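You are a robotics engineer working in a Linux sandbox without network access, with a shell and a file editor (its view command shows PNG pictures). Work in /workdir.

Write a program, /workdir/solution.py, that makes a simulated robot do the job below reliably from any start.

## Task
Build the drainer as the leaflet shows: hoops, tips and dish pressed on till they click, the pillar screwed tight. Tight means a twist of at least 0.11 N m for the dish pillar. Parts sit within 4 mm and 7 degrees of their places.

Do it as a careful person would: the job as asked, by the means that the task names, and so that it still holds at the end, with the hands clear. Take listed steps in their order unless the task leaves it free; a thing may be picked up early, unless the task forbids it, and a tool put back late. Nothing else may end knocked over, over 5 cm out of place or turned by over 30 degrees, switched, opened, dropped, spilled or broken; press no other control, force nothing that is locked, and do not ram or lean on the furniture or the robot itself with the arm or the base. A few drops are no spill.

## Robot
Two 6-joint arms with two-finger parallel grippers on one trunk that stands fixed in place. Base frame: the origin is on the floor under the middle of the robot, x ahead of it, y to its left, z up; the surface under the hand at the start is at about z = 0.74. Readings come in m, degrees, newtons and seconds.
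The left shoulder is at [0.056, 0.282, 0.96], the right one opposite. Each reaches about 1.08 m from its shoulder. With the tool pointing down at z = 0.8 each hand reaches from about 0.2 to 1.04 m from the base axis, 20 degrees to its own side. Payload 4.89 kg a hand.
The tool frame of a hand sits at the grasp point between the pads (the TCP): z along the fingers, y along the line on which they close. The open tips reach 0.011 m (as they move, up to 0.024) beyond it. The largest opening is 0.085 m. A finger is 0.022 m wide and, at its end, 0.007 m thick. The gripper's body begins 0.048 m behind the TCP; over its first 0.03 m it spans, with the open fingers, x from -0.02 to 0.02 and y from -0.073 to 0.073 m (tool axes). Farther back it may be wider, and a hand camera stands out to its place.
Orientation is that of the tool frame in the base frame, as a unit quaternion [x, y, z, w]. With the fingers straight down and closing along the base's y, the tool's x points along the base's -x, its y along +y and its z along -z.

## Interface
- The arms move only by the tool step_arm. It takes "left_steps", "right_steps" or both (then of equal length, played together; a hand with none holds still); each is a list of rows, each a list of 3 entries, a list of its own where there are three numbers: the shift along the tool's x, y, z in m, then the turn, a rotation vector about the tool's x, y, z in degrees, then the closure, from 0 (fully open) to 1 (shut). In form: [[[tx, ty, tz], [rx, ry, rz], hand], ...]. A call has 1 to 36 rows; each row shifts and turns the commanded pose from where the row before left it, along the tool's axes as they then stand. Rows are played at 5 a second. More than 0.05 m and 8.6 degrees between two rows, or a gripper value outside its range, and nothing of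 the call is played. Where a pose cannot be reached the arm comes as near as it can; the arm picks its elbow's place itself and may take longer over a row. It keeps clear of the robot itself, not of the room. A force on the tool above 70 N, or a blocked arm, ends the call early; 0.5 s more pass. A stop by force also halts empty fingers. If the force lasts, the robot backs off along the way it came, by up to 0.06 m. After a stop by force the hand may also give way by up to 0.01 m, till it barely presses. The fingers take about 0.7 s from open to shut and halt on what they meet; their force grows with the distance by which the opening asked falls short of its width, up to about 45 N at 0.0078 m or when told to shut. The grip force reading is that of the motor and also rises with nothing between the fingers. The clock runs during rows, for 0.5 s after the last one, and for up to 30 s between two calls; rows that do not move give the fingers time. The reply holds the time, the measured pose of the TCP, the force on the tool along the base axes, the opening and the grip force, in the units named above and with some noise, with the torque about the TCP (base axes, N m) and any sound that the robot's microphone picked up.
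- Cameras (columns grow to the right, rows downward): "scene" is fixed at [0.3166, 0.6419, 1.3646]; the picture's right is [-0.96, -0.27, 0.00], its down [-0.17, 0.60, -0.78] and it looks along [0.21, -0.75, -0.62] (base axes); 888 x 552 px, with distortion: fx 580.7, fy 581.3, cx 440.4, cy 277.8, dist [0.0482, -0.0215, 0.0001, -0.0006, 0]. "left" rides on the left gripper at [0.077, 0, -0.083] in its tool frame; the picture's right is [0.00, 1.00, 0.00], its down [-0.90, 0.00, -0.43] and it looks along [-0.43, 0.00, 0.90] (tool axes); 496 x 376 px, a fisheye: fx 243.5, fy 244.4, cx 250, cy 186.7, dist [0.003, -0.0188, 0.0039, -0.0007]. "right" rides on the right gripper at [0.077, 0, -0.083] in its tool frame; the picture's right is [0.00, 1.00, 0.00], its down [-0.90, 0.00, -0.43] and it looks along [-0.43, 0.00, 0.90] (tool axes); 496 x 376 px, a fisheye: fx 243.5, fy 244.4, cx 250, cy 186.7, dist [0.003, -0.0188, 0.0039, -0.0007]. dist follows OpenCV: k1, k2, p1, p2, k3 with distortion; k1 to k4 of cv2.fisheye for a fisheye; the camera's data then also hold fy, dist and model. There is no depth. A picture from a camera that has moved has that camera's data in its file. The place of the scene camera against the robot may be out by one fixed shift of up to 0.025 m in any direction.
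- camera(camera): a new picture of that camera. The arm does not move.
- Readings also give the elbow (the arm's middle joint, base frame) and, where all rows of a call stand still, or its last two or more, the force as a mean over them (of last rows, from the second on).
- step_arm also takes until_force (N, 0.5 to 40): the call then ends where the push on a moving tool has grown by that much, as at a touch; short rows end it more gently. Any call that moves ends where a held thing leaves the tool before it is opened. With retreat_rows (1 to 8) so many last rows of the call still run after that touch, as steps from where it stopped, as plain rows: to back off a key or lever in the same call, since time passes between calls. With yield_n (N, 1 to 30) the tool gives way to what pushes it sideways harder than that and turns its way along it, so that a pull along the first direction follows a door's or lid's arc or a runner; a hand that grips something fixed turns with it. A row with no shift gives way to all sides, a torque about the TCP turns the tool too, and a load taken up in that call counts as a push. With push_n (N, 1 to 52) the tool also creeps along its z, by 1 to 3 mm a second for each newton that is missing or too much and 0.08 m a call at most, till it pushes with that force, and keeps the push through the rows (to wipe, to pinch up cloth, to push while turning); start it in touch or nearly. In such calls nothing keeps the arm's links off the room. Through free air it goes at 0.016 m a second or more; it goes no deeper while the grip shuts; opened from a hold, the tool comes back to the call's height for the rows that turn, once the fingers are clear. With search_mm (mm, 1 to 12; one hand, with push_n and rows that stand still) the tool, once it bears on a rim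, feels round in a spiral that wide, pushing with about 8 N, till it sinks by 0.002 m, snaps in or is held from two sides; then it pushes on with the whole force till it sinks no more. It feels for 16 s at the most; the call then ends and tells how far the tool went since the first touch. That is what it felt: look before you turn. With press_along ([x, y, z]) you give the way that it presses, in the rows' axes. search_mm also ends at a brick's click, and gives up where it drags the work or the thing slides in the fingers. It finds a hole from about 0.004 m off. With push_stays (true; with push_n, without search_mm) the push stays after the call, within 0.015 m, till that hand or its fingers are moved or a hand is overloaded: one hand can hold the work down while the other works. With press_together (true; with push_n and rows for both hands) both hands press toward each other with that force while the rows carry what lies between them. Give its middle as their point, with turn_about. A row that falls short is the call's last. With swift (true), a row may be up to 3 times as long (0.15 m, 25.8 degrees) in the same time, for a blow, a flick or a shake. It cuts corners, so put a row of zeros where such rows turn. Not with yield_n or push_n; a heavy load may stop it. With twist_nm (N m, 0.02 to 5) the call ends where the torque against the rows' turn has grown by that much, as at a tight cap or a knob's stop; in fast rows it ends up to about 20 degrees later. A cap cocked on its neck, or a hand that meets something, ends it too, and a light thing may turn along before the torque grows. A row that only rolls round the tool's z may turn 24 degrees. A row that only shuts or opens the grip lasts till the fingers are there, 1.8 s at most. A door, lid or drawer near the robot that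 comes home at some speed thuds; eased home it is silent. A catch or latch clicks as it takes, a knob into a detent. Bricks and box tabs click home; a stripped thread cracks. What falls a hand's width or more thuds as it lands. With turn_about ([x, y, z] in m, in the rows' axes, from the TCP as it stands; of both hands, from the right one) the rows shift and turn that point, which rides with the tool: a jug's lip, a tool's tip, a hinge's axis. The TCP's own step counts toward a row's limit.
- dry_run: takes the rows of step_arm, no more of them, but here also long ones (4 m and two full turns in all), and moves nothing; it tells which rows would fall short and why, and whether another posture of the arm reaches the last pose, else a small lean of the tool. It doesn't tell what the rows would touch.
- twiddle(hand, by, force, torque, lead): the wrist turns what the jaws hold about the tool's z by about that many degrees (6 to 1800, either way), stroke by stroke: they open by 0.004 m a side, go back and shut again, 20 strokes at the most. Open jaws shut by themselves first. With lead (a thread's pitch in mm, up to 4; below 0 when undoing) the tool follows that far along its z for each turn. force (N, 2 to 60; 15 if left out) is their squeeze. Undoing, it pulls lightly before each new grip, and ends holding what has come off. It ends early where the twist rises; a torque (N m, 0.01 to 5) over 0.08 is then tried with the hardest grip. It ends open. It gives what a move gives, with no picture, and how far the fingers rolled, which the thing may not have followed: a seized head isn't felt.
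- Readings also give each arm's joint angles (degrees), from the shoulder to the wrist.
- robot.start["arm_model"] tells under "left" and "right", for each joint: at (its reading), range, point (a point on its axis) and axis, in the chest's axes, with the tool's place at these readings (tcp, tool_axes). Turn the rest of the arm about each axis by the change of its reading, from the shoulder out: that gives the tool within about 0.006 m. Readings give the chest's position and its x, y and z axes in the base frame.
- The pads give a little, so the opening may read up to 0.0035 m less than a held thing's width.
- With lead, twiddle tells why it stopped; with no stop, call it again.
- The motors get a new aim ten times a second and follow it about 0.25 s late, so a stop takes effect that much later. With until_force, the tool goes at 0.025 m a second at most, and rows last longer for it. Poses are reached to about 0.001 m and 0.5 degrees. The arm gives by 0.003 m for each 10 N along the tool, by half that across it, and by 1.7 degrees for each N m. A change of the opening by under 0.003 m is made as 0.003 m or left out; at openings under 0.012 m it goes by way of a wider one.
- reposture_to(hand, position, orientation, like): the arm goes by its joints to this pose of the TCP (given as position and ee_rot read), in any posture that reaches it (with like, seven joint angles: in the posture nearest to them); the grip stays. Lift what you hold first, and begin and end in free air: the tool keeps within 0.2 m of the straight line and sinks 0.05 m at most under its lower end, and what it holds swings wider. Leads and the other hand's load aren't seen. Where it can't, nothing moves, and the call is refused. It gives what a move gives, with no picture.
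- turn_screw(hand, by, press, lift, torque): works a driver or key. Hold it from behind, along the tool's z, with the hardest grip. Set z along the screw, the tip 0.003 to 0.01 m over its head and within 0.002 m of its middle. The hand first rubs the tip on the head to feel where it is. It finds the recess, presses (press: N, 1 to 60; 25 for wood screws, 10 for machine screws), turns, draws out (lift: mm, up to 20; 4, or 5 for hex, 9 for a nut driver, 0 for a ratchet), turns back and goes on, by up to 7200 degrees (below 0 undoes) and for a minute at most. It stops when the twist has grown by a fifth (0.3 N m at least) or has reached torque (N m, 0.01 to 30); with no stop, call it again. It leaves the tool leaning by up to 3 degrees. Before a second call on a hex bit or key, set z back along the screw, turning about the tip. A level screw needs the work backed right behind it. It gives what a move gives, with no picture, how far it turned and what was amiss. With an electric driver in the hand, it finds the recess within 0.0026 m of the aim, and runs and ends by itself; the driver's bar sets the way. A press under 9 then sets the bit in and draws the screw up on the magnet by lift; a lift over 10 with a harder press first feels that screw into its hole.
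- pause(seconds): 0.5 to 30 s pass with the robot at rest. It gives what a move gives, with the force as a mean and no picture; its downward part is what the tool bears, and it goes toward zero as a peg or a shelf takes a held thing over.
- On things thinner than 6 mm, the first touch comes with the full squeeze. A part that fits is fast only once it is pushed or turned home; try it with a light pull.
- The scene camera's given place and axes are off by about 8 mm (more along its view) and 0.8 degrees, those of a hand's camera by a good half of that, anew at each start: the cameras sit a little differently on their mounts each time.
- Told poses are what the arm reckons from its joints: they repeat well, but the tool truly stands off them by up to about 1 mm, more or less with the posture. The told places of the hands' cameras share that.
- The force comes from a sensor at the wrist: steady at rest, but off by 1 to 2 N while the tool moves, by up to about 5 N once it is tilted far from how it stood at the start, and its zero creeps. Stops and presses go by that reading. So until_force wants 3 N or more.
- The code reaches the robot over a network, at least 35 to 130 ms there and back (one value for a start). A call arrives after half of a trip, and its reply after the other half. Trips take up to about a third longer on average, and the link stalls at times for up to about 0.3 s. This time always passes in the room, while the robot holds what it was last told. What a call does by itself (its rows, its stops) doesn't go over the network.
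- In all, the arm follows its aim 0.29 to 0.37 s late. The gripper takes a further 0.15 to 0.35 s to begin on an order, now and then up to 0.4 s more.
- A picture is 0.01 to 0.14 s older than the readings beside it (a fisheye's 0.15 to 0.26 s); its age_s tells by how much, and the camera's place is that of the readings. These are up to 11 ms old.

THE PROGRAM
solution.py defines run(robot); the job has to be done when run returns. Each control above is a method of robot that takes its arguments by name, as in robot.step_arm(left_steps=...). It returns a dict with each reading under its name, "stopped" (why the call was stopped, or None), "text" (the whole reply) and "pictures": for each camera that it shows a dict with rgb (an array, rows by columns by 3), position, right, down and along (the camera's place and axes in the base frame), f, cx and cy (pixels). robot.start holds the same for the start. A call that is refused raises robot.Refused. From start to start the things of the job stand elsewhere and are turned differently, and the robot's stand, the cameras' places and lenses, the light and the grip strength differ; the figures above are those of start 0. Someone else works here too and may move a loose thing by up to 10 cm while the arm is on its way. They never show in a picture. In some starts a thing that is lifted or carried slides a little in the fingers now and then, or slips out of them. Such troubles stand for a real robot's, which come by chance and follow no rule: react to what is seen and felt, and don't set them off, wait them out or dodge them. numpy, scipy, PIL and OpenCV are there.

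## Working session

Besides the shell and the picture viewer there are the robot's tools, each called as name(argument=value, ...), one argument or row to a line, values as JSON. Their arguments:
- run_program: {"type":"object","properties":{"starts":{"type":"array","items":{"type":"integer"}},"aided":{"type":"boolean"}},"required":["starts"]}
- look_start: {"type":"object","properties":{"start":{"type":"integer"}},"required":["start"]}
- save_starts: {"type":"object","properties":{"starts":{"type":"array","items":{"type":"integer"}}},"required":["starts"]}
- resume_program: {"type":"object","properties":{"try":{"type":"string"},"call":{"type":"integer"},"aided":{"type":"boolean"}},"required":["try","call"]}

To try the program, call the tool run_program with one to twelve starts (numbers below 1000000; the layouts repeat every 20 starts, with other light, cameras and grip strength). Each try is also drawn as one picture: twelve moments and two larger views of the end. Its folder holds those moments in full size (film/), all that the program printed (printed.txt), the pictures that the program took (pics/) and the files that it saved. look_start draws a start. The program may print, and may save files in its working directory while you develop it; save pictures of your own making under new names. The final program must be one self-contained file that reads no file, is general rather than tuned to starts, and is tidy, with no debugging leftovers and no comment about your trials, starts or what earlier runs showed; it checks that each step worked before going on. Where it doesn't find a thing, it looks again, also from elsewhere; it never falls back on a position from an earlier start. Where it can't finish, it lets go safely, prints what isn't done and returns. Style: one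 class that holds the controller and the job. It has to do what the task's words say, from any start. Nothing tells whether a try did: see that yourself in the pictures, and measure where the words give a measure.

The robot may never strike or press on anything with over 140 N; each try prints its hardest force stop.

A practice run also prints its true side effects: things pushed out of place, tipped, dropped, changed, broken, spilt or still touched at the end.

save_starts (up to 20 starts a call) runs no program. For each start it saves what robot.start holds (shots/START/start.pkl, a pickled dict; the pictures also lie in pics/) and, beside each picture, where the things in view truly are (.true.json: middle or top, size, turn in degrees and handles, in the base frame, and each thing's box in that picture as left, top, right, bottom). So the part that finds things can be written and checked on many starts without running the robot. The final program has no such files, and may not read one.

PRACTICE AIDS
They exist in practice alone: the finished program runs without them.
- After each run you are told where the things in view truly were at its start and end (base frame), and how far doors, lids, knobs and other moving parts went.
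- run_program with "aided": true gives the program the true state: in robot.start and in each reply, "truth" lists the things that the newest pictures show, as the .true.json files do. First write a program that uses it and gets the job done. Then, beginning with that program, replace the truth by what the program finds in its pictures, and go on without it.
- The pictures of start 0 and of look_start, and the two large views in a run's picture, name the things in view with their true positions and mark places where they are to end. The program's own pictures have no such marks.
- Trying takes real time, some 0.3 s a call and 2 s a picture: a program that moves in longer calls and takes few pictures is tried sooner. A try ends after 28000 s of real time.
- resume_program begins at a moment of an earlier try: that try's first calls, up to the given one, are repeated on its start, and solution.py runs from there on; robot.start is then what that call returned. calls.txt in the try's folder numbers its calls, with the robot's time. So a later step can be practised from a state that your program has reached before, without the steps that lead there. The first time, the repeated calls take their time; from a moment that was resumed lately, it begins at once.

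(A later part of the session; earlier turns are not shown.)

run_program(
  starts=[100,109,110,111,113,116,117,119,107,102,105,114],
)

```text
start 100: the program ran to its end; ended at 699 s after 355 calls; force stops 0; side effects: none; picture: runs/014_start100/film.png
truly, at the start (base frame, m): cup peg middle [0.728, -0.031, 0.787], turned -39.0 degrees; cup peg middle [0.737, -0.169, 0.787], turned 123.0 degrees; cup peg middle [0.492, -0.301, 0.787], turned -118.0 degrees; cup peg middle [0.68, -0.309, 0.787], turned 179.0 degrees; chopstick cup middle [0.574, -0.277, 0.78], turned 158.0 degrees; cup divider middle [0.389, -0.334, 0.787], turned 103.0 degrees; plate hoop middle [0.431, 0.285, 0.776], turned -171.0 degrees; plate hoop middle [0.485, 0.243, 0.776], turned 166.0 degrees; plate hoop middle [0.542, 0.247, 0.776], turned -169.0 degrees; plate hoop middle [0.589, 0.236, 0.776], turned 179.0 degrees; plate hoop middle [0.727, 0.235, 0.776], turned -178.0 degrees; plate hoop middle [0.666, 0.242, 0.776], turned 166.0 degrees; peg tip middle [0.449, -0.008, 0.751], turned 112.0 degrees; peg tip middle [0.397, -0.074, 0.751], turned -69.0 degrees; peg tip middle [0.386, 0.205, 0.751], turned -23.0 degrees; peg tip middle [0.505, -0.229, 0.751], turned 145.0 degrees
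truly, at the end (base frame, m): cup peg middle [0.521, -0.071, 0.795], turned -49.0 degrees; cup peg middle [0.523, -0.016, 0.795], turned 136.0 degrees; cup peg middle [0.525, 0.041, 0.795], turned -111.0 degrees; cup peg middle [0.526, 0.096, 0.795], turned -167.0 degrees; chopstick cup middle [0.635, -0.131, 0.788], turned 178.0 degrees; cup divider middle [0.635, -0.132, 0.799], turned 88.0 degrees; plate hoop middle [0.62, 0.097, 0.785], turned -92.0 degrees; plate hoop middle [0.616, -0.035, 0.785], turned 88.0 degrees; plate hoop middle [0.617, -0.002, 0.785], turned -92.0 degrees; plate hoop middle [0.618, 0.031, 0.785], turned 88.0 degrees; plate hoop middle [0.619, 0.064, 0.785], turned -92.0 degrees; plate hoop middle [0.615, -0.067, 0.785], turned 88.0 degrees; peg tip middle [0.526, 0.096, 0.844], turned 106.0 degrees; peg tip middle [0.521, -0.071, 0.844], turned -72.0 degrees; peg tip middle [0.523, -0.016, 0.844], turned -27.0 degrees; peg tip middle [0.525, 0.041, 0.844], turned 137.0 degrees
END hhhhhhcdpdpppptttt mishaps 0
real 2415 s, cpu 57 s, calls 355, 282 MB

start 109: the program ran to its end; ended at 693 s after 337 calls; force stops 0; side effects: none; picture: runs/014_start109/film.png
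truly, at the start (base frame, m): cup peg middle [0.713, -0.246, 0.787], turned -133.0 degrees; cup peg middle [0.706, -0.305, 0.787], turned 133.0 degrees; cup peg middle [0.574, -0.224, 0.787], turned -105.0 degrees; cup peg middle [0.51, -0.207, 0.787], turned -6.0 degrees; chopstick cup middle [0.425, -0.163, 0.78], turned 30.0 degrees; cup divider middle [0.644, -0.239, 0.787], turned 75.0 degrees; plate hoop middle [0.432, 0.28, 0.776], turned -159.0 degrees; plate hoop middle [0.425, 0.159, 0.776], turned 163.0 degrees; plate hoop middle [0.531, 0.266, 0.776], turned -158.0 degrees; plate hoop middle [0.6, 0.228, 0.776], turned -175.0 degrees; plate hoop middle [0.648, 0.242, 0.776], turned 177.0 degrees; plate hoop middle [0.78, 0.238, 0.776], turned 179.0 degrees; peg tip middle [0.697, 0.28, 0.751], turned 19.0 degrees; peg tip middle [0.76, 0.143, 0.751], turned 178.0 degrees; peg tip middle [0.36, -0.069, 0.751], turned 147.0 degrees; peg tip middle [0.375, -0.016, 0.751], turned 17.0 degrees
truly, at the end (base frame, m): cup peg middle [0.524, 0.043, 0.795], turned -132.0 degrees; cup peg middle [0.524, 0.098, 0.795], turned 133.0 degrees; cup peg middle [0.523, -0.014, 0.795], turned -105.0 degrees; cup peg middle [0.523, -0.07, 0.795], turned -6.0 degrees; chopstick cup middle [0.639, -0.125, 0.788], turned 0.0 degrees; cup divider middle [0.638, -0.126, 0.799], turned 90.0 degrees; plate hoop middle [0.618, 0.003, 0.785], turned -90.0 degrees; plate hoop middle [0.617, -0.063, 0.785], turned 90.0 degrees; plate hoop middle [0.618, -0.03, 0.785], turned -90.0 degrees; plate hoop middle [0.618, 0.036, 0.785], turned -90.0 degrees; plate hoop middle [0.618, 0.069, 0.785], turned 90.0 degrees; plate hoop middle [0.618, 0.102, 0.785], turned -90.0 degrees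; peg tip middle [0.524, 0.043, 0.844], turned 19.0 degrees; peg tip middle [0.524, 0.098, 0.844], turned 178.0 degrees; peg tip middle [0.523, -0.014, 0.844], turned 146.0 degrees; peg tip middle [0.523, -0.07, 0.844], turned 16.0 degrees
END hhhhhhcdpdpppptttt mishaps 0
real 2229 s, cpu 39 s, calls 337, 283 MB

start 110: the program ran to its end; ended at 783 s after 402 calls; force stops 0; side effects: none; picture: runs/014_start110/film.png
truly, at the start (base frame, m): cup peg middle [0.479, -0.322, 0.787], turned 13.0 degrees; cup peg middle [0.681, -0.292, 0.787], turned 11.0 degrees; cup peg middle [0.833, 0.079, 0.787], turned 36.0 degrees; cup peg middle [0.509, -0.261, 0.787], turned -14.0 degrees; chopstick cup middle [0.754, -0.273, 0.78], turned 107.0 degrees; cup divider middle [0.639, -0.223, 0.787], turned 46.0 degrees; plate hoop middle [0.495, 0.128, 0.776], turned 150.0 degrees; plate hoop middle [0.574, 0.211, 0.776], turned 177.0 degrees; plate hoop middle [0.635, 0.283, 0.776], turned 160.0 degrees; plate hoop middle [0.696, 0.235, 0.776], turned -179.0 degrees; plate hoop middle [0.747, 0.227, 0.776], turned -177.0 degrees; plate hoop middle [0.794, 0.201, 0.776], turned 169.0 degrees; peg tip middle [0.514, 0.339, 0.751], turned -20.0 degrees; peg tip middle [0.477, -0.04, 0.751], turned -154.0 degrees; peg tip middle [0.558, 0.126, 0.751], turned -59.0 degrees; peg tip middle [0.547, -0.042, 0.751], turned -5.0 degrees
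truly, at the end (base frame, m): cup peg middle [0.624, 0.042, 0.795], turned 13.0 degrees; cup peg middle [0.624, -0.014, 0.795], turned 11.0 degrees; cup peg middle [0.623, 0.098, 0.795], turned 36.0 degrees; cup peg middle [0.623, -0.07, 0.795], turned -13.0 degrees; chopstick cup middle [0.74, -0.126, 0.788], turned -180.0 degrees; cup divider middle [0.741, -0.126, 0.799], turned 90.0 degrees; plate hoop middle [0.718, -0.063, 0.785], turned 90.0 degrees; plate hoop middle [0.718, 0.003, 0.785], turned 90.0 degrees; plate hoop middle [0.718, -0.03, 0.785], turned 90.0 degrees; plate hoop middle [0.718, 0.102, 0.785], turned -90.0 degrees; plate hoop middle [0.718, 0.036, 0.785], turned -90.0 degrees; plate hoop middle [0.718, 0.069, 0.785], turned 90.0 degrees; peg tip middle [0.624, -0.014, 0.844], turned -33.0 degrees; peg tip middle [0.623, -0.07, 0.844], turned -152.0 degrees; peg tip middle [0.624, 0.042, 0.844], turned -59.0 degrees; peg tip middle [0.623, 0.098, 0.844], turned -2.0 degrees
112 the hoop slipped out of the fingers
207 the pillar slipped out of the fingers
END hhhhhhcdpdpppptttt mishaps 2
real 2573 s, cpu 56 s, calls 402, 281 MB

start 111: the program ran to its end; ended at 675 s after 341 calls; force stops 0; side effects: none; picture: runs/014_start111/film.png
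truly, at the start (base frame, m): cup peg middle [0.855, -0.25, 0.787], turned -134.0 degrees; cup peg middle [0.773, -0.171, 0.787], turned 175.0 degrees; cup peg middle [0.722, -0.17, 0.787], turned 85.0 degrees; cup peg middle [0.796, -0.245, 0.787], turned -107.0 degrees; chopstick cup middle [0.563, -0.284, 0.78], turned -104.0 degrees; cup divider middle [0.559, -0.103, 0.787], turned 14.0 degrees; plate hoop middle [0.557, 0.293, 0.776], turned -165.0 degrees; plate hoop middle [0.63, 0.256, 0.776], turned -175.0 degrees; plate hoop middle [0.683, 0.249, 0.776], turned 170.0 degrees; plate hoop middle [0.726, 0.291, 0.776], turned -178.0 degrees; plate hoop middle [0.802, 0.288, 0.776], turned -176.0 degrees; plate hoop middle [0.843, 0.311, 0.776], turned 175.0 degrees; peg tip middle [0.6, 0.102, 0.751], turned -99.0 degrees; peg tip middle [0.697, 0.382, 0.751], turned -134.0 degrees; peg tip middle [0.592, 0.05, 0.751], turned -111.0 degrees; peg tip middle [0.603, -0.005, 0.751], turned -155.0 degrees
truly, at the end (base frame, m): cup peg middle [0.673, 0.147, 0.795], turned -134.0 degrees; cup peg middle [0.673, 0.035, 0.795], turned 175.0 degrees; cup peg middle [0.673, -0.021, 0.795], turned 25.0 degrees; cup peg middle [0.673, 0.091, 0.795], turned -122.0 degrees; chopstick cup middle [0.79, -0.075, 0.788], turned -90.0 degrees; cup divider middle [0.79, -0.075, 0.799], turned 0.0 degrees; plate hoop middle [0.768, 0.02, 0.785], turned -90.0 degrees; plate hoop middle [0.768, -0.013, 0.785], turned -90.0 degrees; plate hoop middle [0.768, 0.053, 0.785], turned 90.0 degrees; plate hoop middle [0.767, 0.086, 0.785], turned -90.0 degrees; plate hoop middle [0.767, 0.119, 0.785], turned -90.0 degrees; plate hoop middle [0.767, 0.152, 0.785], turned 90.0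 degrees; peg tip middle [0.673, 0.091, 0.844], turned -99.0 degrees; peg tip middle [0.673, 0.147, 0.844], turned -134.0 degrees; peg tip middle [0.673, 0.035, 0.844], turned -110.0 degrees; peg tip middle [0.673, -0.021, 0.844], turned -154.0 degrees
164 the pillar is not where it was
END hhhhhhcdpdpppptttt mishaps 1
real 2206 s, cpu 45 s, calls 341, 283 MB

start 113: the program ran to its end; ended at 722 s after 376 calls; force stops 0; side effects: none; picture: runs/014_start113/film.png
truly, at the start (base frame, m): cup peg middle [0.744, 0.11, 0.787], turned 67.0 degrees; cup peg middle [0.591, -0.224, 0.787], turned 171.0 degrees; cup peg middle [0.682, -0.119, 0.787], turned 111.0 degrees; cup peg middle [0.418, -0.181, 0.787], turned 178.0 degrees; chopstick cup middle [0.569, -0.152, 0.78], turned -87.0 degrees; cup divider middle [0.474, -0.21, 0.787], turned 88.0 degrees; plate hoop middle [0.454, 0.215, 0.776], turned 177.0 degrees; plate hoop middle [0.422, 0.359, 0.776], turned 170.0 degrees; plate hoop middle [0.482, 0.34, 0.776], turned -175.0 degrees; plate hoop middle [0.573, 0.38, 0.776], turned 147.0 degrees; plate hoop middle [0.634, 0.33, 0.776], turned 180.0 degrees; plate hoop middle [0.676, 0.365, 0.776], turned 171.0 degrees; peg tip middle [0.526, 0.265, 0.751], turned 1.0 degrees; peg tip middle [0.393, 0.143, 0.751], turned -82.0 degrees; peg tip middle [0.366, 0.327, 0.751], turned 58.0 degrees; peg tip middle [0.393, -0.001, 0.751], turned -18.0 degrees
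truly, at the end (base frame, m): cup peg middle [0.52, 0.198, 0.795], turned 68.0 degrees; cup peg middle [0.521, 0.142, 0.795], turned 171.0 degrees; cup peg middle [0.521, 0.031, 0.795], turned 111.0 degrees; cup peg middle [0.521, 0.087, 0.795], turned 179.0 degrees; chopstick cup middle [0.637, -0.024, 0.788], turned -90.0 degrees; cup divider middle [0.637, -0.025, 0.799], turned 89.0 degrees; plate hoop middle [0.615, 0.071, 0.785], turned 90.0 degrees; plate hoop middle [0.614, 0.203, 0.785], turned 91.0 degrees; plate hoop middle [0.615, 0.104, 0.785], turned -89.0 degrees; plate hoop middle [0.615, 0.038, 0.785], turned 91.0 degrees; plate hoop middle [0.614, 0.17, 0.785], turned 90.0 degrees; plate hoop middle [0.614, 0.137, 0.785], turned 90.0 degrees; peg tip middle [0.521, 0.142, 0.844], turned 5.0 degrees; peg tip middle [0.521, 0.087, 0.844], turned -81.0 degrees; peg tip middle [0.52, 0.198, 0.844], turned 59.0 degrees; peg tip middle [0.521, 0.031, 0.844], turned -18.0 degrees
72 the hoop does not go in
END hhhhhhcdpdpppptttt mishaps 1
real 2368 s, cpu 36 s, calls 376, 283 MB

start 116: the program ran to its end; ended at 657 s after 333 calls; force stops 0; side effects: none; picture: runs/014_start116/film.png
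truly, at the start (base frame, m): cup peg middle [0.426, -0.339, 0.787], turned -132.0 degrees; cup peg middle [0.676, -0.352, 0.787], turned -76.0 degrees; cup peg middle [0.673, -0.291, 0.787], turned 54.0 degrees; cup peg middle [0.591, -0.329, 0.787], turned 101.0 degrees; chopstick cup middle [0.754, -0.293, 0.78], turned -170.0 degrees; cup divider middle [0.551, -0.211, 0.787], turned -179.0 degrees; plate hoop middle [0.469, 0.258, 0.776], turned 150.0 degrees; plate hoop middle [0.537, 0.243, 0.776], turned 168.0 degrees; plate hoop middle [0.585, 0.221, 0.776], turned -179.0 degrees; plate hoop middle [0.623, 0.264, 0.776], turned -180.0 degrees; plate hoop middle [0.682, 0.275, 0.776], turned 157.0 degrees; plate hoop middle [0.74, 0.235, 0.776], turned -180.0 degrees; peg tip middle [0.437, 0.171, 0.751], turned 130.0 degrees; peg tip middle [0.439, -0.109, 0.751], turned 114.0 degrees; peg tip middle [0.468, 0.083, 0.751], turned -34.0 degrees; peg tip middle [0.478, -0.254, 0.751], turned -7.0 degrees
truly, at the end (base frame, m): cup peg middle [0.574, 0.097, 0.795], turned -131.0 degrees; cup peg middle [0.574, 0.041, 0.795], turned -76.0 degrees; cup peg middle [0.574, -0.071, 0.795], turned 55.0 degrees; cup peg middle [0.574, -0.015, 0.795], turned 102.0 degrees; chopstick cup middle [0.691, -0.125, 0.788], turned -90.0 degrees; cup divider middle [0.691, -0.126, 0.799], turned -180.0 degrees; plate hoop middle [0.668, -0.03, 0.785], turned 90.0 degrees; plate hoop middle [0.668, 0.003, 0.785], turned 90.0 degrees; plate hoop middle [0.668, 0.069, 0.785], turned -90.0 degrees; plate hoop middle [0.668, 0.036, 0.785], turned 90.0 degrees; plate hoop middle [0.668, -0.063, 0.785], turned 90.0 degrees; plate hoop middle [0.668, 0.102, 0.785], turned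 90.0 degrees; peg tip middle [0.574, 0.041, 0.844], turned 131.0 degrees; peg tip middle [0.574, -0.071, 0.844], turned 114.0 degrees; peg tip middle [0.574, -0.015, 0.844], turned -34.0 degrees; peg tip middle [0.574, 0.097, 0.844], turned -6.0 degrees
END hhhhhhcdpdpppptttt mishaps 0
real 2140 s, cpu 43 s, calls 333, 284 MB

start 117: the program ran to its end; ended at 658 s after 336 calls; force stops 0; side effects: none; picture: runs/014_start117/film.png
truly, at the start (base frame, m): cup peg middle [0.659, -0.404, 0.787], turned 132.0 degrees; cup peg middle [0.776, -0.28, 0.787], turned -46.0 degrees; cup peg middle [0.778, -0.391, 0.787], turned 127.0 degrees; cup peg middle [0.553, -0.314, 0.787], turned 33.0 degrees; chopstick cup middle [0.69, -0.325, 0.78], turned -93.0 degrees; cup divider middle [0.522, -0.4, 0.787], turned 173.0 degrees; plate hoop middle [0.461, 0.16, 0.776], turned -171.0 degrees; plate hoop middle [0.515, 0.095, 0.776], turned -171.0 degrees; plate hoop middle [0.581, 0.171, 0.776], turned -162.0 degrees; plate hoop middle [0.644, 0.165, 0.776], turned 178.0 degrees; plate hoop middle [0.783, 0.014, 0.776], turned 161.0 degrees; plate hoop middle [0.737, 0.138, 0.776], turned -167.0 degrees; peg tip middle [0.478, -0.24, 0.751], turned 134.0 degrees; peg tip middle [0.421, -0.033, 0.751], turned -85.0 degrees; peg tip middle [0.423, -0.197, 0.751], turned 128.0 degrees; peg tip middle [0.414, 0.033, 0.751], turned 176.0 degrees
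truly, at the end (base frame, m): cup peg middle [0.573, -0.058, 0.795], turned 132.0 degrees; cup peg middle [0.573, -0.114, 0.795], turned -46.0 degrees; cup peg middle [0.573, -0.002, 0.795], turned 129.0 degrees; cup peg middle [0.574, -0.17, 0.795], turned 33.0 degrees; chopstick cup middle [0.689, -0.224, 0.788], turned 1.0 degrees; cup divider middle [0.688, -0.225, 0.799], turned -179.0 degrees; plate hoop middle [0.667, -0.097, 0.785], turned -90.0 degrees; plate hoop middle [0.667, -0.163, 0.785], turned -90.0 degrees; plate hoop middle [0.667, -0.13, 0.785], turned -90.0 degrees; plate hoop middle [0.667, -0.064, 0.785], turned 90.0 degrees; plate hoop middle [0.667, 0.002, 0.785], turned 90.0 degrees; plate hoop middle [0.667, -0.031, 0.785], turned 90.0 degrees; peg tip middle [0.574, -0.17, 0.844], turned 140.0 degrees; peg tip middle [0.573, -0.114, 0.844], turned -84.0 degrees; peg tip middle [0.573, -0.002, 0.844], turned 130.0 degrees; peg tip middle [0.573, -0.058, 0.844], turned 180.0 degrees
140 the cup is not where it was
END hhhhhhcdpdpppptttt mishaps 1
real 2271 s, cpu 40 s, calls 336, 282 MB

start 119: the program ran to its end; ended at 706 s after 345 calls; force stops 0; side effects: none; picture: runs/014_start119/film.png
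truly, at the start (base frame, m): cup peg middle [0.771, -0.221, 0.787], turned -33.0 degrees; cup peg middle [0.689, -0.169, 0.787], turned -74.0 degrees; cup peg middle [0.786, -0.006, 0.787], turned 166.0 degrees; cup peg middle [0.54, -0.257, 0.787], turned -97.0 degrees; chopstick cup middle [0.59, -0.185, 0.78], turned 5.0 degrees; cup divider middle [0.444, -0.246, 0.787], turned 5.0 degrees; plate hoop middle [0.477, 0.229, 0.776], turned 166.0 degrees; plate hoop middle [0.528, 0.256, 0.776], turned -177.0 degrees; plate hoop middle [0.581, 0.252, 0.776], turned 178.0 degrees; plate hoop middle [0.624, 0.321, 0.776], turned 176.0 degrees; plate hoop middle [0.686, 0.323, 0.776], turned 180.0 degrees; plate hoop middle [0.744, 0.314, 0.776], turned -158.0 degrees; peg tip middle [0.486, 0.066, 0.751], turned -19.0 degrees; peg tip middle [0.422, 0.272, 0.751], turned -31.0 degrees; peg tip middle [0.466, 0.012, 0.751], turned -36.0 degrees; peg tip middle [0.412, -0.081, 0.751], turned 67.0 degrees
truly, at the end (base frame, m): cup peg middle [0.573, 0.092, 0.795], turned -33.0 degrees; cup peg middle [0.573, -0.02, 0.795], turned -68.0 degrees; cup peg middle [0.573, 0.148, 0.795], turned 162.0 degrees; cup peg middle [0.573, 0.036, 0.795], turned -97.0 degrees; chopstick cup middle [0.689, -0.075, 0.788], turned 0.0 degrees; cup divider middle [0.688, -0.076, 0.799], turned 0.0 degrees; plate hoop middle [0.667, 0.119, 0.785], turned 90.0 degrees; plate hoop middle [0.667, 0.152, 0.785], turned -90.0 degrees; plate hoop middle [0.667, -0.013, 0.785], turned 90.0 degrees; plate hoop middle [0.667, 0.02, 0.785], turned 90.0 degrees; plate hoop middle [0.667, 0.086, 0.785], turned 90.0 degrees; plate hoop middle [0.667, 0.053, 0.785], turned 90.0 degrees;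 peg tip middle [0.573, 0.036, 0.844], turned -19.0 degrees; peg tip middle [0.573, 0.092, 0.844], turned -35.0 degrees; peg tip middle [0.573, -0.02, 0.844], turned -41.0 degrees; peg tip middle [0.573, 0.148, 0.844], turned 70.0 degrees
END hhhhhhcdpdpppptttt mishaps 0
real 2413 s, cpu 52 s, calls 345, 283 MB

start 107: the program ran to its end; ended at 730 s after 351 calls; force stops 0; side effects: none; picture: runs/014_start107/film.png
truly, at the start (base frame, m): cup peg middle [0.38, -0.215, 0.787], turned -106.0 degrees; cup peg middle [0.566, -0.393, 0.787], turned -117.0 degrees; cup peg middle [0.73, -0.199, 0.787], turned 5.0 degrees; cup peg middle [0.656, -0.443, 0.787], turned -104.0 degrees; chopstick cup middle [0.894, -0.345, 0.78], turned -151.0 degrees; cup divider middle [0.665, -0.357, 0.787], turned 45.0 degrees; plate hoop middle [0.44, 0.026, 0.776], turned 175.0 degrees; plate hoop middle [0.494, 0.132, 0.776], turned 180.0 degrees; plate hoop middle [0.536, 0.1, 0.776], turned -174.0 degrees; plate hoop middle [0.601, 0.12, 0.776], turned 178.0 degrees; plate hoop middle [0.638, 0.135, 0.776], turned -180.0 degrees; plate hoop middle [0.744, 0.148, 0.776], turned 178.0 degrees; peg tip middle [0.742, 0.044, 0.751], turned -133.0 degrees; peg tip middle [0.497, 0.271, 0.751], turned -104.0 degrees; peg tip middle [0.365, 0.111, 0.751], turned 21.0 degrees; peg tip middle [0.462, -0.454, 0.751], turned -129.0 degrees
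truly, at the end (base frame, m): cup peg middle [0.524, -0.17, 0.795], turned -107.0 degrees; cup peg middle [0.524, -0.058, 0.795], turned -117.0 degrees; cup peg middle [0.524, -0.114, 0.795], turned 5.0 degrees; cup peg middle [0.524, -0.002, 0.795], turned -105.0 degrees; chopstick cup middle [0.64, -0.225, 0.788], turned -90.0 degrees; cup divider middle [0.641, -0.225, 0.799], turned 90.0 degrees; plate hoop middle [0.618, -0.163, 0.785], turned 90.0 degrees; plate hoop middle [0.618, -0.064, 0.785], turned 90.0 degrees; plate hoop middle [0.618, -0.097, 0.785], turned -90.0 degrees; plate hoop middle [0.618, -0.031, 0.785], turned -90.0 degrees; plate hoop middle [0.618, 0.002, 0.785], turned 90.0 degrees; plate hoop middle [0.618, -0.13, 0.785], turned 90.0 degrees; peg tip middle [0.524, -0.114, 0.844], turned -137.0 degrees; peg tip middle [0.524, -0.058, 0.844], turned -116.0 degrees; peg tip middle [0.524, -0.17, 0.844], turned 9.0 degrees; peg tip middle [0.524, -0.002, 0.844], turned -130.0 degrees
280 the fingers missed the tip
END hhhhhhcdpdpppptttt mishaps 1
real 2407 s, cpu 43 s, calls 351, 283 MB

start 102: the program ran to its end; ended at 842 s after 402 calls; force stops 0; side effects: none; picture: runs/014_start102/film.png
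truly, at the start (base frame, m): cup peg middle [0.528, -0.19, 0.787], turned -132.0 degrees; cup peg middle [0.873, -0.276, 0.787], turned -4.0 degrees; cup peg middle [0.534, -0.25, 0.787], turned 123.0 degrees; cup peg middle [0.463, -0.07, 0.787], turned 111.0 degrees; chopstick cup middle [0.683, -0.186, 0.78], turned -57.0 degrees; cup divider middle [0.566, -0.319, 0.787], turned -78.0 degrees; plate hoop middle [0.471, 0.326, 0.776], turned 176.0 degrees; plate hoop middle [0.511, 0.261, 0.776], turned -175.0 degrees; plate hoop middle [0.58, 0.313, 0.776], turned 156.0 degrees; plate hoop middle [0.642, 0.274, 0.776], turned 173.0 degrees; plate hoop middle [0.693, 0.25, 0.776], turned 167.0 degrees; plate hoop middle [0.824, 0.296, 0.776], turned 162.0 degrees; peg tip middle [0.47, -0.127, 0.751], turned 129.0 degrees; peg tip middle [0.486, 0.041, 0.751], turned -1.0 degrees; peg tip middle [0.496, 0.166, 0.751], turned -36.0 degrees; peg tip middle [0.497, 0.111, 0.751], turned 31.0 degrees
truly, at the end (base frame, m): cup peg middle [0.572, 0.037, 0.795], turned -132.0 degrees; cup peg middle [0.573, 0.15, 0.795], turned 32.0 degrees; cup peg middle [0.573, 0.094, 0.795], turned 122.0 degrees; cup peg middle [0.572, -0.019, 0.795], turned 111.0 degrees; chopstick cup middle [0.687, -0.075, 0.788], turned -90.0 degrees; cup divider middle [0.687, -0.074, 0.799], turned -91.0 degrees; plate hoop middle [0.667, 0.153, 0.785], turned 90.0 degrees; plate hoop middle [0.666, -0.012, 0.785], turned 90.0 degrees; plate hoop middle [0.666, 0.054, 0.785], turned 90.0 degrees; plate hoop middle [0.667, 0.087, 0.785], turned 90.0 degrees; plate hoop middle [0.666, 0.021, 0.785], turned 90.0 degrees; plate hoop middle [0.667, 0.12, 0.785], turned 89.0 degrees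; peg tip middle [0.572, 0.037, 0.844], turned 129.0 degrees; peg tip middle [0.572, -0.019, 0.844], turned -1.0 degrees; peg tip middle [0.573, 0.15, 0.844], turned -44.0 degrees; peg tip middle [0.573, 0.094, 0.844], turned 29.0 degrees
END hhhhhhcdpdpppptttt mishaps 0
real 2794 s, cpu 93 s, calls 402, 283 MB

start 105: the program ran to its end; ended at 724 s after 350 calls; force stops 0; side effects: none; picture: runs/014_start105/film.png
truly, at the start (base frame, m): cup peg middle [0.421, -0.019, 0.787], turned 125.0 degrees; cup peg middle [0.741, -0.203, 0.787], turned -141.0 degrees; cup peg middle [0.744, 0.037, 0.787], turned 126.0 degrees; cup peg middle [0.667, -0.297, 0.787], turned 132.0 degrees; chopstick cup middle [0.556, -0.252, 0.78], turned -172.0 degrees; cup divider middle [0.469, -0.305, 0.787], turned 107.0 degrees; plate hoop middle [0.437, 0.189, 0.776], turned 177.0 degrees; plate hoop middle [0.493, 0.209, 0.776], turned -179.0 degrees; plate hoop middle [0.531, 0.255, 0.776], turned -174.0 degrees; plate hoop middle [0.587, 0.244, 0.776], turned 160.0 degrees; plate hoop middle [0.728, 0.245, 0.776], turned 179.0 degrees; plate hoop middle [0.653, 0.257, 0.776], turned -159.0 degrees; peg tip middle [0.407, 0.07, 0.751], turned -142.0 degrees; peg tip middle [0.454, -0.121, 0.751], turned -59.0 degrees; peg tip middle [0.456, 0.278, 0.751], turned 83.0 degrees; peg tip middle [0.366, -0.218, 0.751], turned -169.0 degrees
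truly, at the end (base frame, m): cup peg middle [0.523, -0.07, 0.795], turned 125.0 degrees; cup peg middle [0.523, -0.014, 0.795], turned -141.0 degrees; cup peg middle [0.523, 0.098, 0.795], turned 126.0 degrees; cup peg middle [0.523, 0.042, 0.795], turned 132.0 degrees; chopstick cup middle [0.64, -0.125, 0.788], turned -180.0 degrees; cup divider middle [0.64, -0.126, 0.799], turned 90.0 degrees; plate hoop middle [0.617, -0.03, 0.785], turned 90.0 degrees; plate hoop middle [0.618, 0.102, 0.785], turned -90.0 degrees; plate hoop middle [0.617, 0.069, 0.785], turned -90.0 degrees; plate hoop middle [0.617, -0.063, 0.785], turned 90.0 degrees; plate hoop middle [0.617, 0.003, 0.785], turned 90.0 degrees; plate hoop middle [0.617, 0.036, 0.785], turned 90.0 degrees; peg tip middle [0.523, -0.07, 0.844], turned -144.0 degrees; peg tip middle [0.523, 0.042, 0.844], turned -60.0 degrees; peg tip middle [0.523, -0.014, 0.844], turned 83.0 degrees; peg tip middle [0.523, 0.098, 0.844], turned -175.0 degrees
END hhhhhhcdpdpppptttt mishaps 0
real 2469 s, cpu 39 s, calls 350, 282 MB

start 114: the program ran to its end; ended at 662 s after 334 calls; force stops 0; side effects: none; picture: runs/014_start114/film.png
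truly, at the start (base frame, m): cup peg middle [0.647, -0.216, 0.787], turned -28.0 degrees; cup peg middle [0.549, -0.019, 0.787], turned 152.0 degrees; cup peg middle [0.875, -0.217, 0.787], turned 93.0 degrees; cup peg middle [0.526, -0.356, 0.787], turned 102.0 degrees; chopstick cup middle [0.514, -0.289, 0.78], turned -93.0 degrees; cup divider middle [0.613, -0.364, 0.787], turned 107.0 degrees; plate hoop middle [0.525, 0.232, 0.776], turned 166.0 degrees; plate hoop middle [0.586, 0.252, 0.776], turned 167.0 degrees; plate hoop middle [0.647, 0.267, 0.776], turned -173.0 degrees; plate hoop middle [0.705, 0.221, 0.776], turned 178.0 degrees; plate hoop middle [0.754, 0.222, 0.776], turned 179.0 degrees; plate hoop middle [0.798, 0.229, 0.776], turned 178.0 degrees; peg tip middle [0.51, 0.331, 0.751], turned 3.0 degrees; peg tip middle [0.533, 0.151, 0.751], turned -35.0 degrees; peg tip middle [0.557, 0.073, 0.751], turned 82.0 degrees; peg tip middle [0.508, 0.094, 0.751], turned 49.0 degrees
truly, at the end (base frame, m): cup peg middle [0.624, -0.014, 0.795], turned -28.0 degrees; cup peg middle [0.624, -0.069, 0.795], turned 152.0 degrees; cup peg middle [0.624, 0.099, 0.795], turned 122.0 degrees; cup peg middle [0.624, 0.043, 0.795], turned 101.0 degrees; chopstick cup middle [0.74, -0.125, 0.788], turned -90.0 degrees; cup divider middle [0.74, -0.126, 0.799], turned 90.0 degrees; plate hoop middle [0.718, -0.03, 0.785], turned 90.0 degrees; plate hoop middle [0.718, -0.063, 0.785], turned 90.0 degrees; plate hoop middle [0.718, 0.003, 0.785], turned 90.0 degrees; plate hoop middle [0.718, 0.036, 0.785], turned 90.0 degrees; plate hoop middle [0.718, 0.069, 0.785], turned 90.0 degrees; plate hoop middle [0.718, 0.102, 0.785], turned 90.0 degrees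; peg tip middle [0.624, 0.043, 0.844], turned 1.0 degrees; peg tip middle [0.624, -0.014, 0.844], turned -35.0 degrees; peg tip middle [0.624, 0.099, 0.844], turned 84.0 degrees; peg tip middle [0.624, -0.069, 0.844], turned 48.0 degrees
END hhhhhhcdpdpppptttt mishaps 0
real 2209 s, cpu 33 s, calls 334, 283 MB
```

```bash
cd /workdir; mkdir -p /tmp/dev_014; cp dev/p*.py /tmp/dev_014; for d in runs/014_*; do echo $d snaps $(grep -c "heard.*\(snap\|click\)" $d/log.txt) thuds $(grep -c thud $d/log.txt) searches $(grep -c "^search" $d/log.txt) slid $(grep -c SLID $d/log.txt) $(grep "twiddle" $d/log.txt | tail -1 | cut -c85-260) $(grep "touched pillar" $d/log.txt); done; echo; grep -B16 -A14 "Mishap" runs/014_start113/log.txt | cut -c1-170; echo; grep -B5 -A12 "Mishap" runs/014_start107/log.txt | cut -c1-170
```

```text
runs/014_start100 snaps 11 thuds 0 searches 2 slid 1 1.6} 478.9 ['fingers rolled: 1036.0', 'strokes: 8', 'stopped: the twist at the wrist rose to the torque asked for'] touched pillar 64.8
runs/014_start102 snaps 11 thuds 0 searches 7 slid 0 : 1.6} 602.5 ['fingers rolled: 38.0', 'strokes: 2', 'stopped: the twist at the wrist rose to the torque asked for'] touched pillar 65.2
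runs/014_start105 snaps 11 thuds 0 searches 1 slid 0 : 1.6} 487.8 ['fingers rolled: 38.0', 'strokes: 2', 'stopped: the twist at the wrist rose to the torque asked for'] touched pillar 64.9
runs/014_start107 snaps 11 thuds 0 searches 1 slid 0 : 1.6} 461.8 ['fingers rolled: 18.0', 'strokes: 2', 'stopped: the twist at the wrist rose to the torque asked for'] touched pillar 64.9
runs/014_start109 snaps 11 thuds 0 searches 0 slid 0 : 1.6} 445.2 ['fingers rolled: 28.0', 'strokes: 2', 'stopped: the twist at the wrist rose to the torque asked for'] touched pillar 65.0
runs/014_start110 snaps 11 thuds 0 searches 4 slid 1 : 1.6} 570.3 ['fingers rolled: 29.0', 'strokes: 2', 'stopped: the twist at the wrist rose to the torque asked for'] touched pillar 65.2
runs/014_start111 snaps 11 thuds 0 searches 1 slid 0 : 1.6} 453.6 ['fingers rolled: 39.0', 'strokes: 2', 'stopped: the twist at the wrist rose to the torque asked for'] touched pillar 64.6
runs/014_start113 snaps 11 thuds 0 searches 1 slid 1 : 1.6} 474.5 ['fingers rolled: 39.0', 'strokes: 2', 'stopped: the twist at the wrist rose to the torque asked for'] touched pillar 64.7
runs/014_start114 snaps 11 thuds 0 searches 0 slid 0 : 1.6} 432.0 ['fingers rolled: 19.0', 'strokes: 2', 'stopped: the twist at the wrist rose to the torque asked for'] touched pillar 64.7
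runs/014_start116 snaps 11 thuds 0 searches 0 slid 0 : 1.6} 432.0 ['fingers rolled: 28.0', 'strokes: 2', 'stopped: the twist at the wrist rose to the torque asked for'] touched pillar 64.5
runs/014_start117 snaps 11 thuds 0 searches 1 slid 0 : 1.6} 450.8 ['fingers rolled: 9.0', 'strokes: 2', 'stopped: the twist at the wrist rose to the torque asked for'] touched pillar 64.3
runs/014_start119 snaps 11 thuds 0 searches 1 slid 0 : 1.6} 485.3 ['fingers rolled: 29.0', 'strokes: 2', 'stopped: the twist at the wrist rose to the torque asked for'] touched pillar 64.7

   held 0.9 197 [ 0.1  0.1 -0.1  0.2 -0.1  0.5] 0.0101 [-0.3  0.2  0.4]
   tray 0.82 3955 [-0.07  0.27 -0.47 -0.09  0.04  0.04]
   height [ 0.3 -0.5  1.4] [0.4, 0.2, 1.3] False
      #56 step_arm {'until_force': 24} 108.9 ['heard: snap']
   pushed True [0.1, 0.6, 1.8]
   tray 0.84 3898 [-0.06  0.12 -0.23 -0.11  0.03  0.04]
   seated 0.86 112 [ 0.08  0.13  0.08 -0.12  0.02  0.06]
== checkpoint 59
pick hoop left [0.454 0.215 0.74 ] yaw 87 to 0 lean 0 0 w 10 20 2.5 cost 7.9 t 111.4
   confirm hoop 0.84 362 [-0.   0.5  0. ]
   held 0.86 205 [ 0.4  0.4 -0.1  0.2 -0.  -0.1] 0.0101 [-0.5 -0.1  0.3]
   tray 0.81 3738 [ 0.08  0.13 -0.42 -0.08  0.01 -0.05]
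   height [-0.1 -0.3  4. ] [0.6, 0.8, 0.3] False
   height [ 0.1 -0.3  3.9] [0.4, 0.7, 1.1] False
      #72 step_arm {'push_n': 10, 'search_mm': 3} 147.9 ['the left tool went since the first touch: [-0.0031, 0.002, -0.0003]']
   height [-2.9  1.7  3.3] [0.3, -7.7, 9.6] False
Mishap: the hoop does not go in
== checkpoint 72
   move off 5.16 1.26
   put [-0.3 -0.8  2.5]
search [0.615 0.071] {}
   tray 0.75 15734 [-2.35 -0.02  0.05  0.15  0.    0.08]
   confirm peg 0.96 510 [-0.1 -0.3  0. ]
== checkpoint 90
pick hoop left [0.716 0.266 0.74 ] yaw 0 to 0 lean 0 0 w 10 20 2.5 cost 7.5 t 176.0
   confirm hoop 0.94 260 [ 0.1 -0.2  0. ]
   held 0.89 197 [ 0.5 -0.3 -0.1 -0.1  0.  -0.2] 0.0101 [-0.4 -1.  -0.5]
   tray 0.78 3708 [ 0.42  0.69 -0.1  -0.08  0.01 -0.06]
   height [-0.3 -0.1  5.6] [0.8, 0.1, -0.3] False
   height [ 0.1 -0.3  1.4] [0.0, 0.0, 1.9] False
      #102 step_arm {'until_force': 24} 198.0 ['heard: snap']

   seated 0.37 164 [ 0.27  0.21 -1.13 -0.29  0.24 -0.  ]
== checkpoint 273
pick tip right [0.365 0.111 0.74 ] yaw 0 to 0 lean 0 0 w 19 31 2.5 cost 6.5 t 597.0
   confirm tip 0.83 74 [-0.1  0.3  0. ]
   opening 0.0092
Mishap: the fingers missed the tip
== checkpoint 280
search [0.366 0.111] {}
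   confirm tip 0.0 229 [0. 0. 0.]
  part tip [0.432 0.051 0.74 ] 0.94 tilt 0
== checkpoint 291
pick tip right [0.432 0.051 0.74 ] yaw 0 to 0 lean 0 0 w 19 31 2.5 cost 6.4 t 627.1
   confirm tip 0.83 75 [-0.7 -0.3  0. ]
   held 0.8 60 [ 0.3  0.1  0.3  0.  -0.  -0. ] 0.0187 [ 0.3 -0.3 -0.3]
   tray 0.83 832 [-0.63  0.28  0.25  0.   -0.04  0.09]
   host 0.52 137 [0.16 0.17 0.   0.   0.   0.  ]
   height [0.1 0.1 1.7] [-0.3, -0.4, 1.3] False
      #302 step_arm {'until_force': 24} 650.2 ['heard: snap']
```

```bash
cd /workdir; sed -n 1,60p runs/014_start102/log.txt | grep -v "part \(hoop\|peg\|tip\).*0.9" | cut -c1-150; sed -n 1,45p runs/014_start100/log.txt | grep -v "part \(hoop\|peg\|tip\).*0.9" | cut -c1-150
```

```text
tray (array([0.641, 0.03 , 0.741]), np.float64(0.79))
calibrated right [ 0.3 -0.4  4.3] [0.6399 0.0308 0.74  ] 0.83
calibrated left [-2.5 -0.3 -0.5] [0.6404 0.0304 0.74  ] 0.78
  part dish [ 0.43  -0.269  0.74 ] 0.97 tilt 0
  part divider [ 0.566 -0.319  0.74 ] 0.95 tilt 0
  part hoop [0.511 0.262 0.74 ] 0.89 tilt 0
  part hoop [0.642 0.274 0.74 ] 0.89 tilt 0
  part peg [ 0.529 -0.191  0.74 ] 0.87 tilt 0
  part peg [ 0.535 -0.25   0.74 ] 0.86 tilt 0
  part cup [ 0.684 -0.185  0.74 ] 0.76 tilt 0
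  part pillar [ 0.735 -0.314  0.754] 0.77 tilt 91
  part hoop [0.825 0.296 0.74 ] 0.69 tilt 0
search [0.64 0.03] {'peg': 1}
   tray 0.82 17412 [-0.16 -0.23 -0.23 -0.05 -0.05 -0.02]
   confirm tip 0.93 211 [ 0.1 -0.5  0. ]
   confirm tip 0.94 231 [ 0.  -0.6  0. ]
   confirm tip 0.91 161 [ 0.2 -0.4  0. ]
      tumbled peg 0.43 [ 0.8485 -0.0854  0.7495] [-0.29  0.12  0.95] 5.5
      tumbled peg 0.38 [ 0.8257 -0.0871  0.7858] [ 0.53 -0.76 -0.38] 6.4
      tumbled peg 0.38 [ 0.8637 -0.1101  0.7604] [-0.45  0.89 -0.01] 7.5
      tumbled peg 0.4 [ 0.8479 -0.0811  0.7522] [ 0.06 -0.99 -0.09] -2.7
      tumbled peg 0.36 [ 0.8499 -0.1307  0.756 ] [-0.18  0.98 -0.09] 1.9
      landed peg 0.06 697 [-0.3 -0.1  1.1]
      landed peg 0.02 707 [-0.  -0.1  0.7]
      landed peg 0.07 673 [0.4 0.5 0. ]
      landed peg 0.07 563 [-0.   0.1  1. ]
      tumbled peg 0.43 [ 0.8485 -0.0854  0.7495] [-0.29  0.12  0.95] 5.5
      tumbled peg 0.38 [ 0.8257 -0.0871  0.7858] [ 0.53 -0.76 -0.38] 6.4
      tumbled peg 0.38 [ 0.8637 -0.1101  0.7604] [-0.45  0.89 -0.01] 7.5
      tumbled peg 0.4 [ 0.8479 -0.0811  0.7522] [ 0.06 -0.99 -0.09] -2.7
      tumbled peg 0.36 [ 0.8499 -0.1307  0.756 ] [-0.18  0.98 -0.09] 1.9
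      landed peg 0.06 697 [-0.3 -0.1  1.1]
      landed peg 0.02 707 [-0.  -0.1  0.7]
      landed peg 0.07 673 [0.4 0.5 0. ]
      landed peg 0.07 563 [-0.   0.1  1. ]
search [ 0.74 -0.07] {'peg': 1}
   tray 0.88 15405 [-0.41 -0.01 -0.49 -0.05  0.01 -0.02]
   confirm cup 0.79 1913 [ 0.3 -0.6  0. ]
      tumbled peg 0.82 [0.6195 0.1479 0.7487] [ 0.97  0.19 -0.17] -12.8
      tumbled peg 0.69 [0.7165 0.1373 0.7564] [-0.99 -0.04 -0.1 ] -2.2
      tumbled peg 0.67 [0.6235 0.1361 0.7574] [ 1.   -0.05 -0.01] -2.2
      tumbled peg 0.67 [0.6409 0.1386 0.7543] [ 0.96  0.25 -0.08] -2.2
      tumbled peg 0.47 [0.6204 0.1201 0.7547] [ 0.85  0.5  -0.15] -4.7
      landed peg 0.06 574 [-0.4  0.4  2.4]
      landed peg 0.04 310 [-0.1 -0.  -0.7]
      landed peg 0.14 406 [0.  0.2 4.3]
      landed peg 0.18 293 [-0.4  0.5  4.7]
  doubtful peg [0.717 0.137 0.756] 0.64 tilt 96
search [0.67  0.135] {'peg': 1}
   tray 0.83 16199 [ 0.68 -0.2  -0.12 -0.11  0.01  0.02]
   confirm tip 0.94 229 [ 0.2 -0.3  0. ]
   confirm tip 0.94 225 [ 0.1 -0.   0. ]
tray (array([ 0.592, -0.02 ,  0.738]), np.float64(0.55))
calibrated right [ 2.6 -2.6  3.6] [ 0.5901 -0.0195  0.74  ] 0.64
calibrated left [ 1.2 -3.7 -3.6] [ 0.59   -0.0193  0.74  ] 0.44
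  part divider [ 0.389 -0.334  0.74 ] 0.97 tilt 0
  part dish [ 0.399 -0.23   0.74 ] 0.96 tilt 0
  part hoop [0.542 0.248 0.74 ] 0.83 tilt 0
  part hoop [0.43  0.286 0.74 ] 0.82 tilt 0
  part peg [ 0.738 -0.169  0.74 ] 0.82 tilt 0
  part peg [ 0.728 -0.03   0.74 ] 0.82 tilt 0
  part hoop [0.727 0.234 0.74 ] 0.81 tilt 0
  part hoop [0.588 0.237 0.74 ] 0.8 tilt 0
  part hoop [0.485 0.244 0.74 ] 0.8 tilt 0
  part cup [ 0.574 -0.276  0.74 ] 0.77 tilt 0
  part hoop [0.666 0.243 0.74 ] 0.76 tilt 0
  part pillar [0.423 0.138 0.754] 0.97 tilt 91
search [ 0.59  -0.019] {'peg': 1}
   tray 0.51 17277 [-0.1  -0.06  0.11  0.19 -0.14  0.03]
   confirm tip 0.94 231 [-0.2  0.3  0. ]
   confirm peg 0.86 517 [0.8 0.6 0. ]
      tumbled peg 0.19 [ 0.7259 -0.1514  0.8492] [ 0.2   0.25 -0.95] 4.9
      tumbled peg 0.19 [0.7132 0.1197 0.8143] [ 0.3   0.91 -0.3 ] 0.3
      tumbled peg 0.2 [0.7338 0.1822 0.7927] [-0.29 -0.91  0.3 ] 5.8
      tumbled peg 0.2 [0.7436 0.1768 0.788 ] [-0.56 -0.67  0.49] 7.7
      tumbled peg 0.18 [0.7428 0.1739 0.7937] [-0.55 -0.73  0.4 ] 9.8
      landed peg 0.04 714 [-0.3 -0.1  5.3]
      landed peg 0.02 713 [-0.1  0.2 -0.8]
      landed peg 0.07 701 [-0.4  0.3  8.3]
      landed peg 0.1 563 [0.2 0.2 4.5]
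      tumbled peg 0.19 [ 0.7259 -0.1514  0.8492] [ 0.2   0.25 -0.95] 4.9
      tumbled peg 0.19 [0.7132 0.1197 0.8143] [ 0.3   0.91 -0.3 ] 0.3
      tumbled peg 0.2 [0.7338 0.1822 0.7927] [-0.29 -0.91  0.3 ] 5.8
      tumbled peg 0.2 [0.7436 0.1768 0.788 ] [-0.56 -0.67  0.49] 7.7
      tumbled peg 0.18 [0.7428 0.1739 0.7937] [-0.55 -0.73  0.4 ] 9.8
      landed peg 0.04 714 [-0.3 -0.1  5.3]
      landed peg 0.02 713 [-0.1  0.2 -0.8]
      landed peg 0.07 701 [-0.4  0.3  8.3]
      landed peg 0.1 563 [0.2 0.2 4.5]
search [ 0.69  -0.119] {'peg': 1}
   tray 0.64 15263 [-0.33 -0.07  0.17  0.22 -0.11  0.03]
   confirm peg 0.87 542 [-0.5 -0.3  0. ]
```

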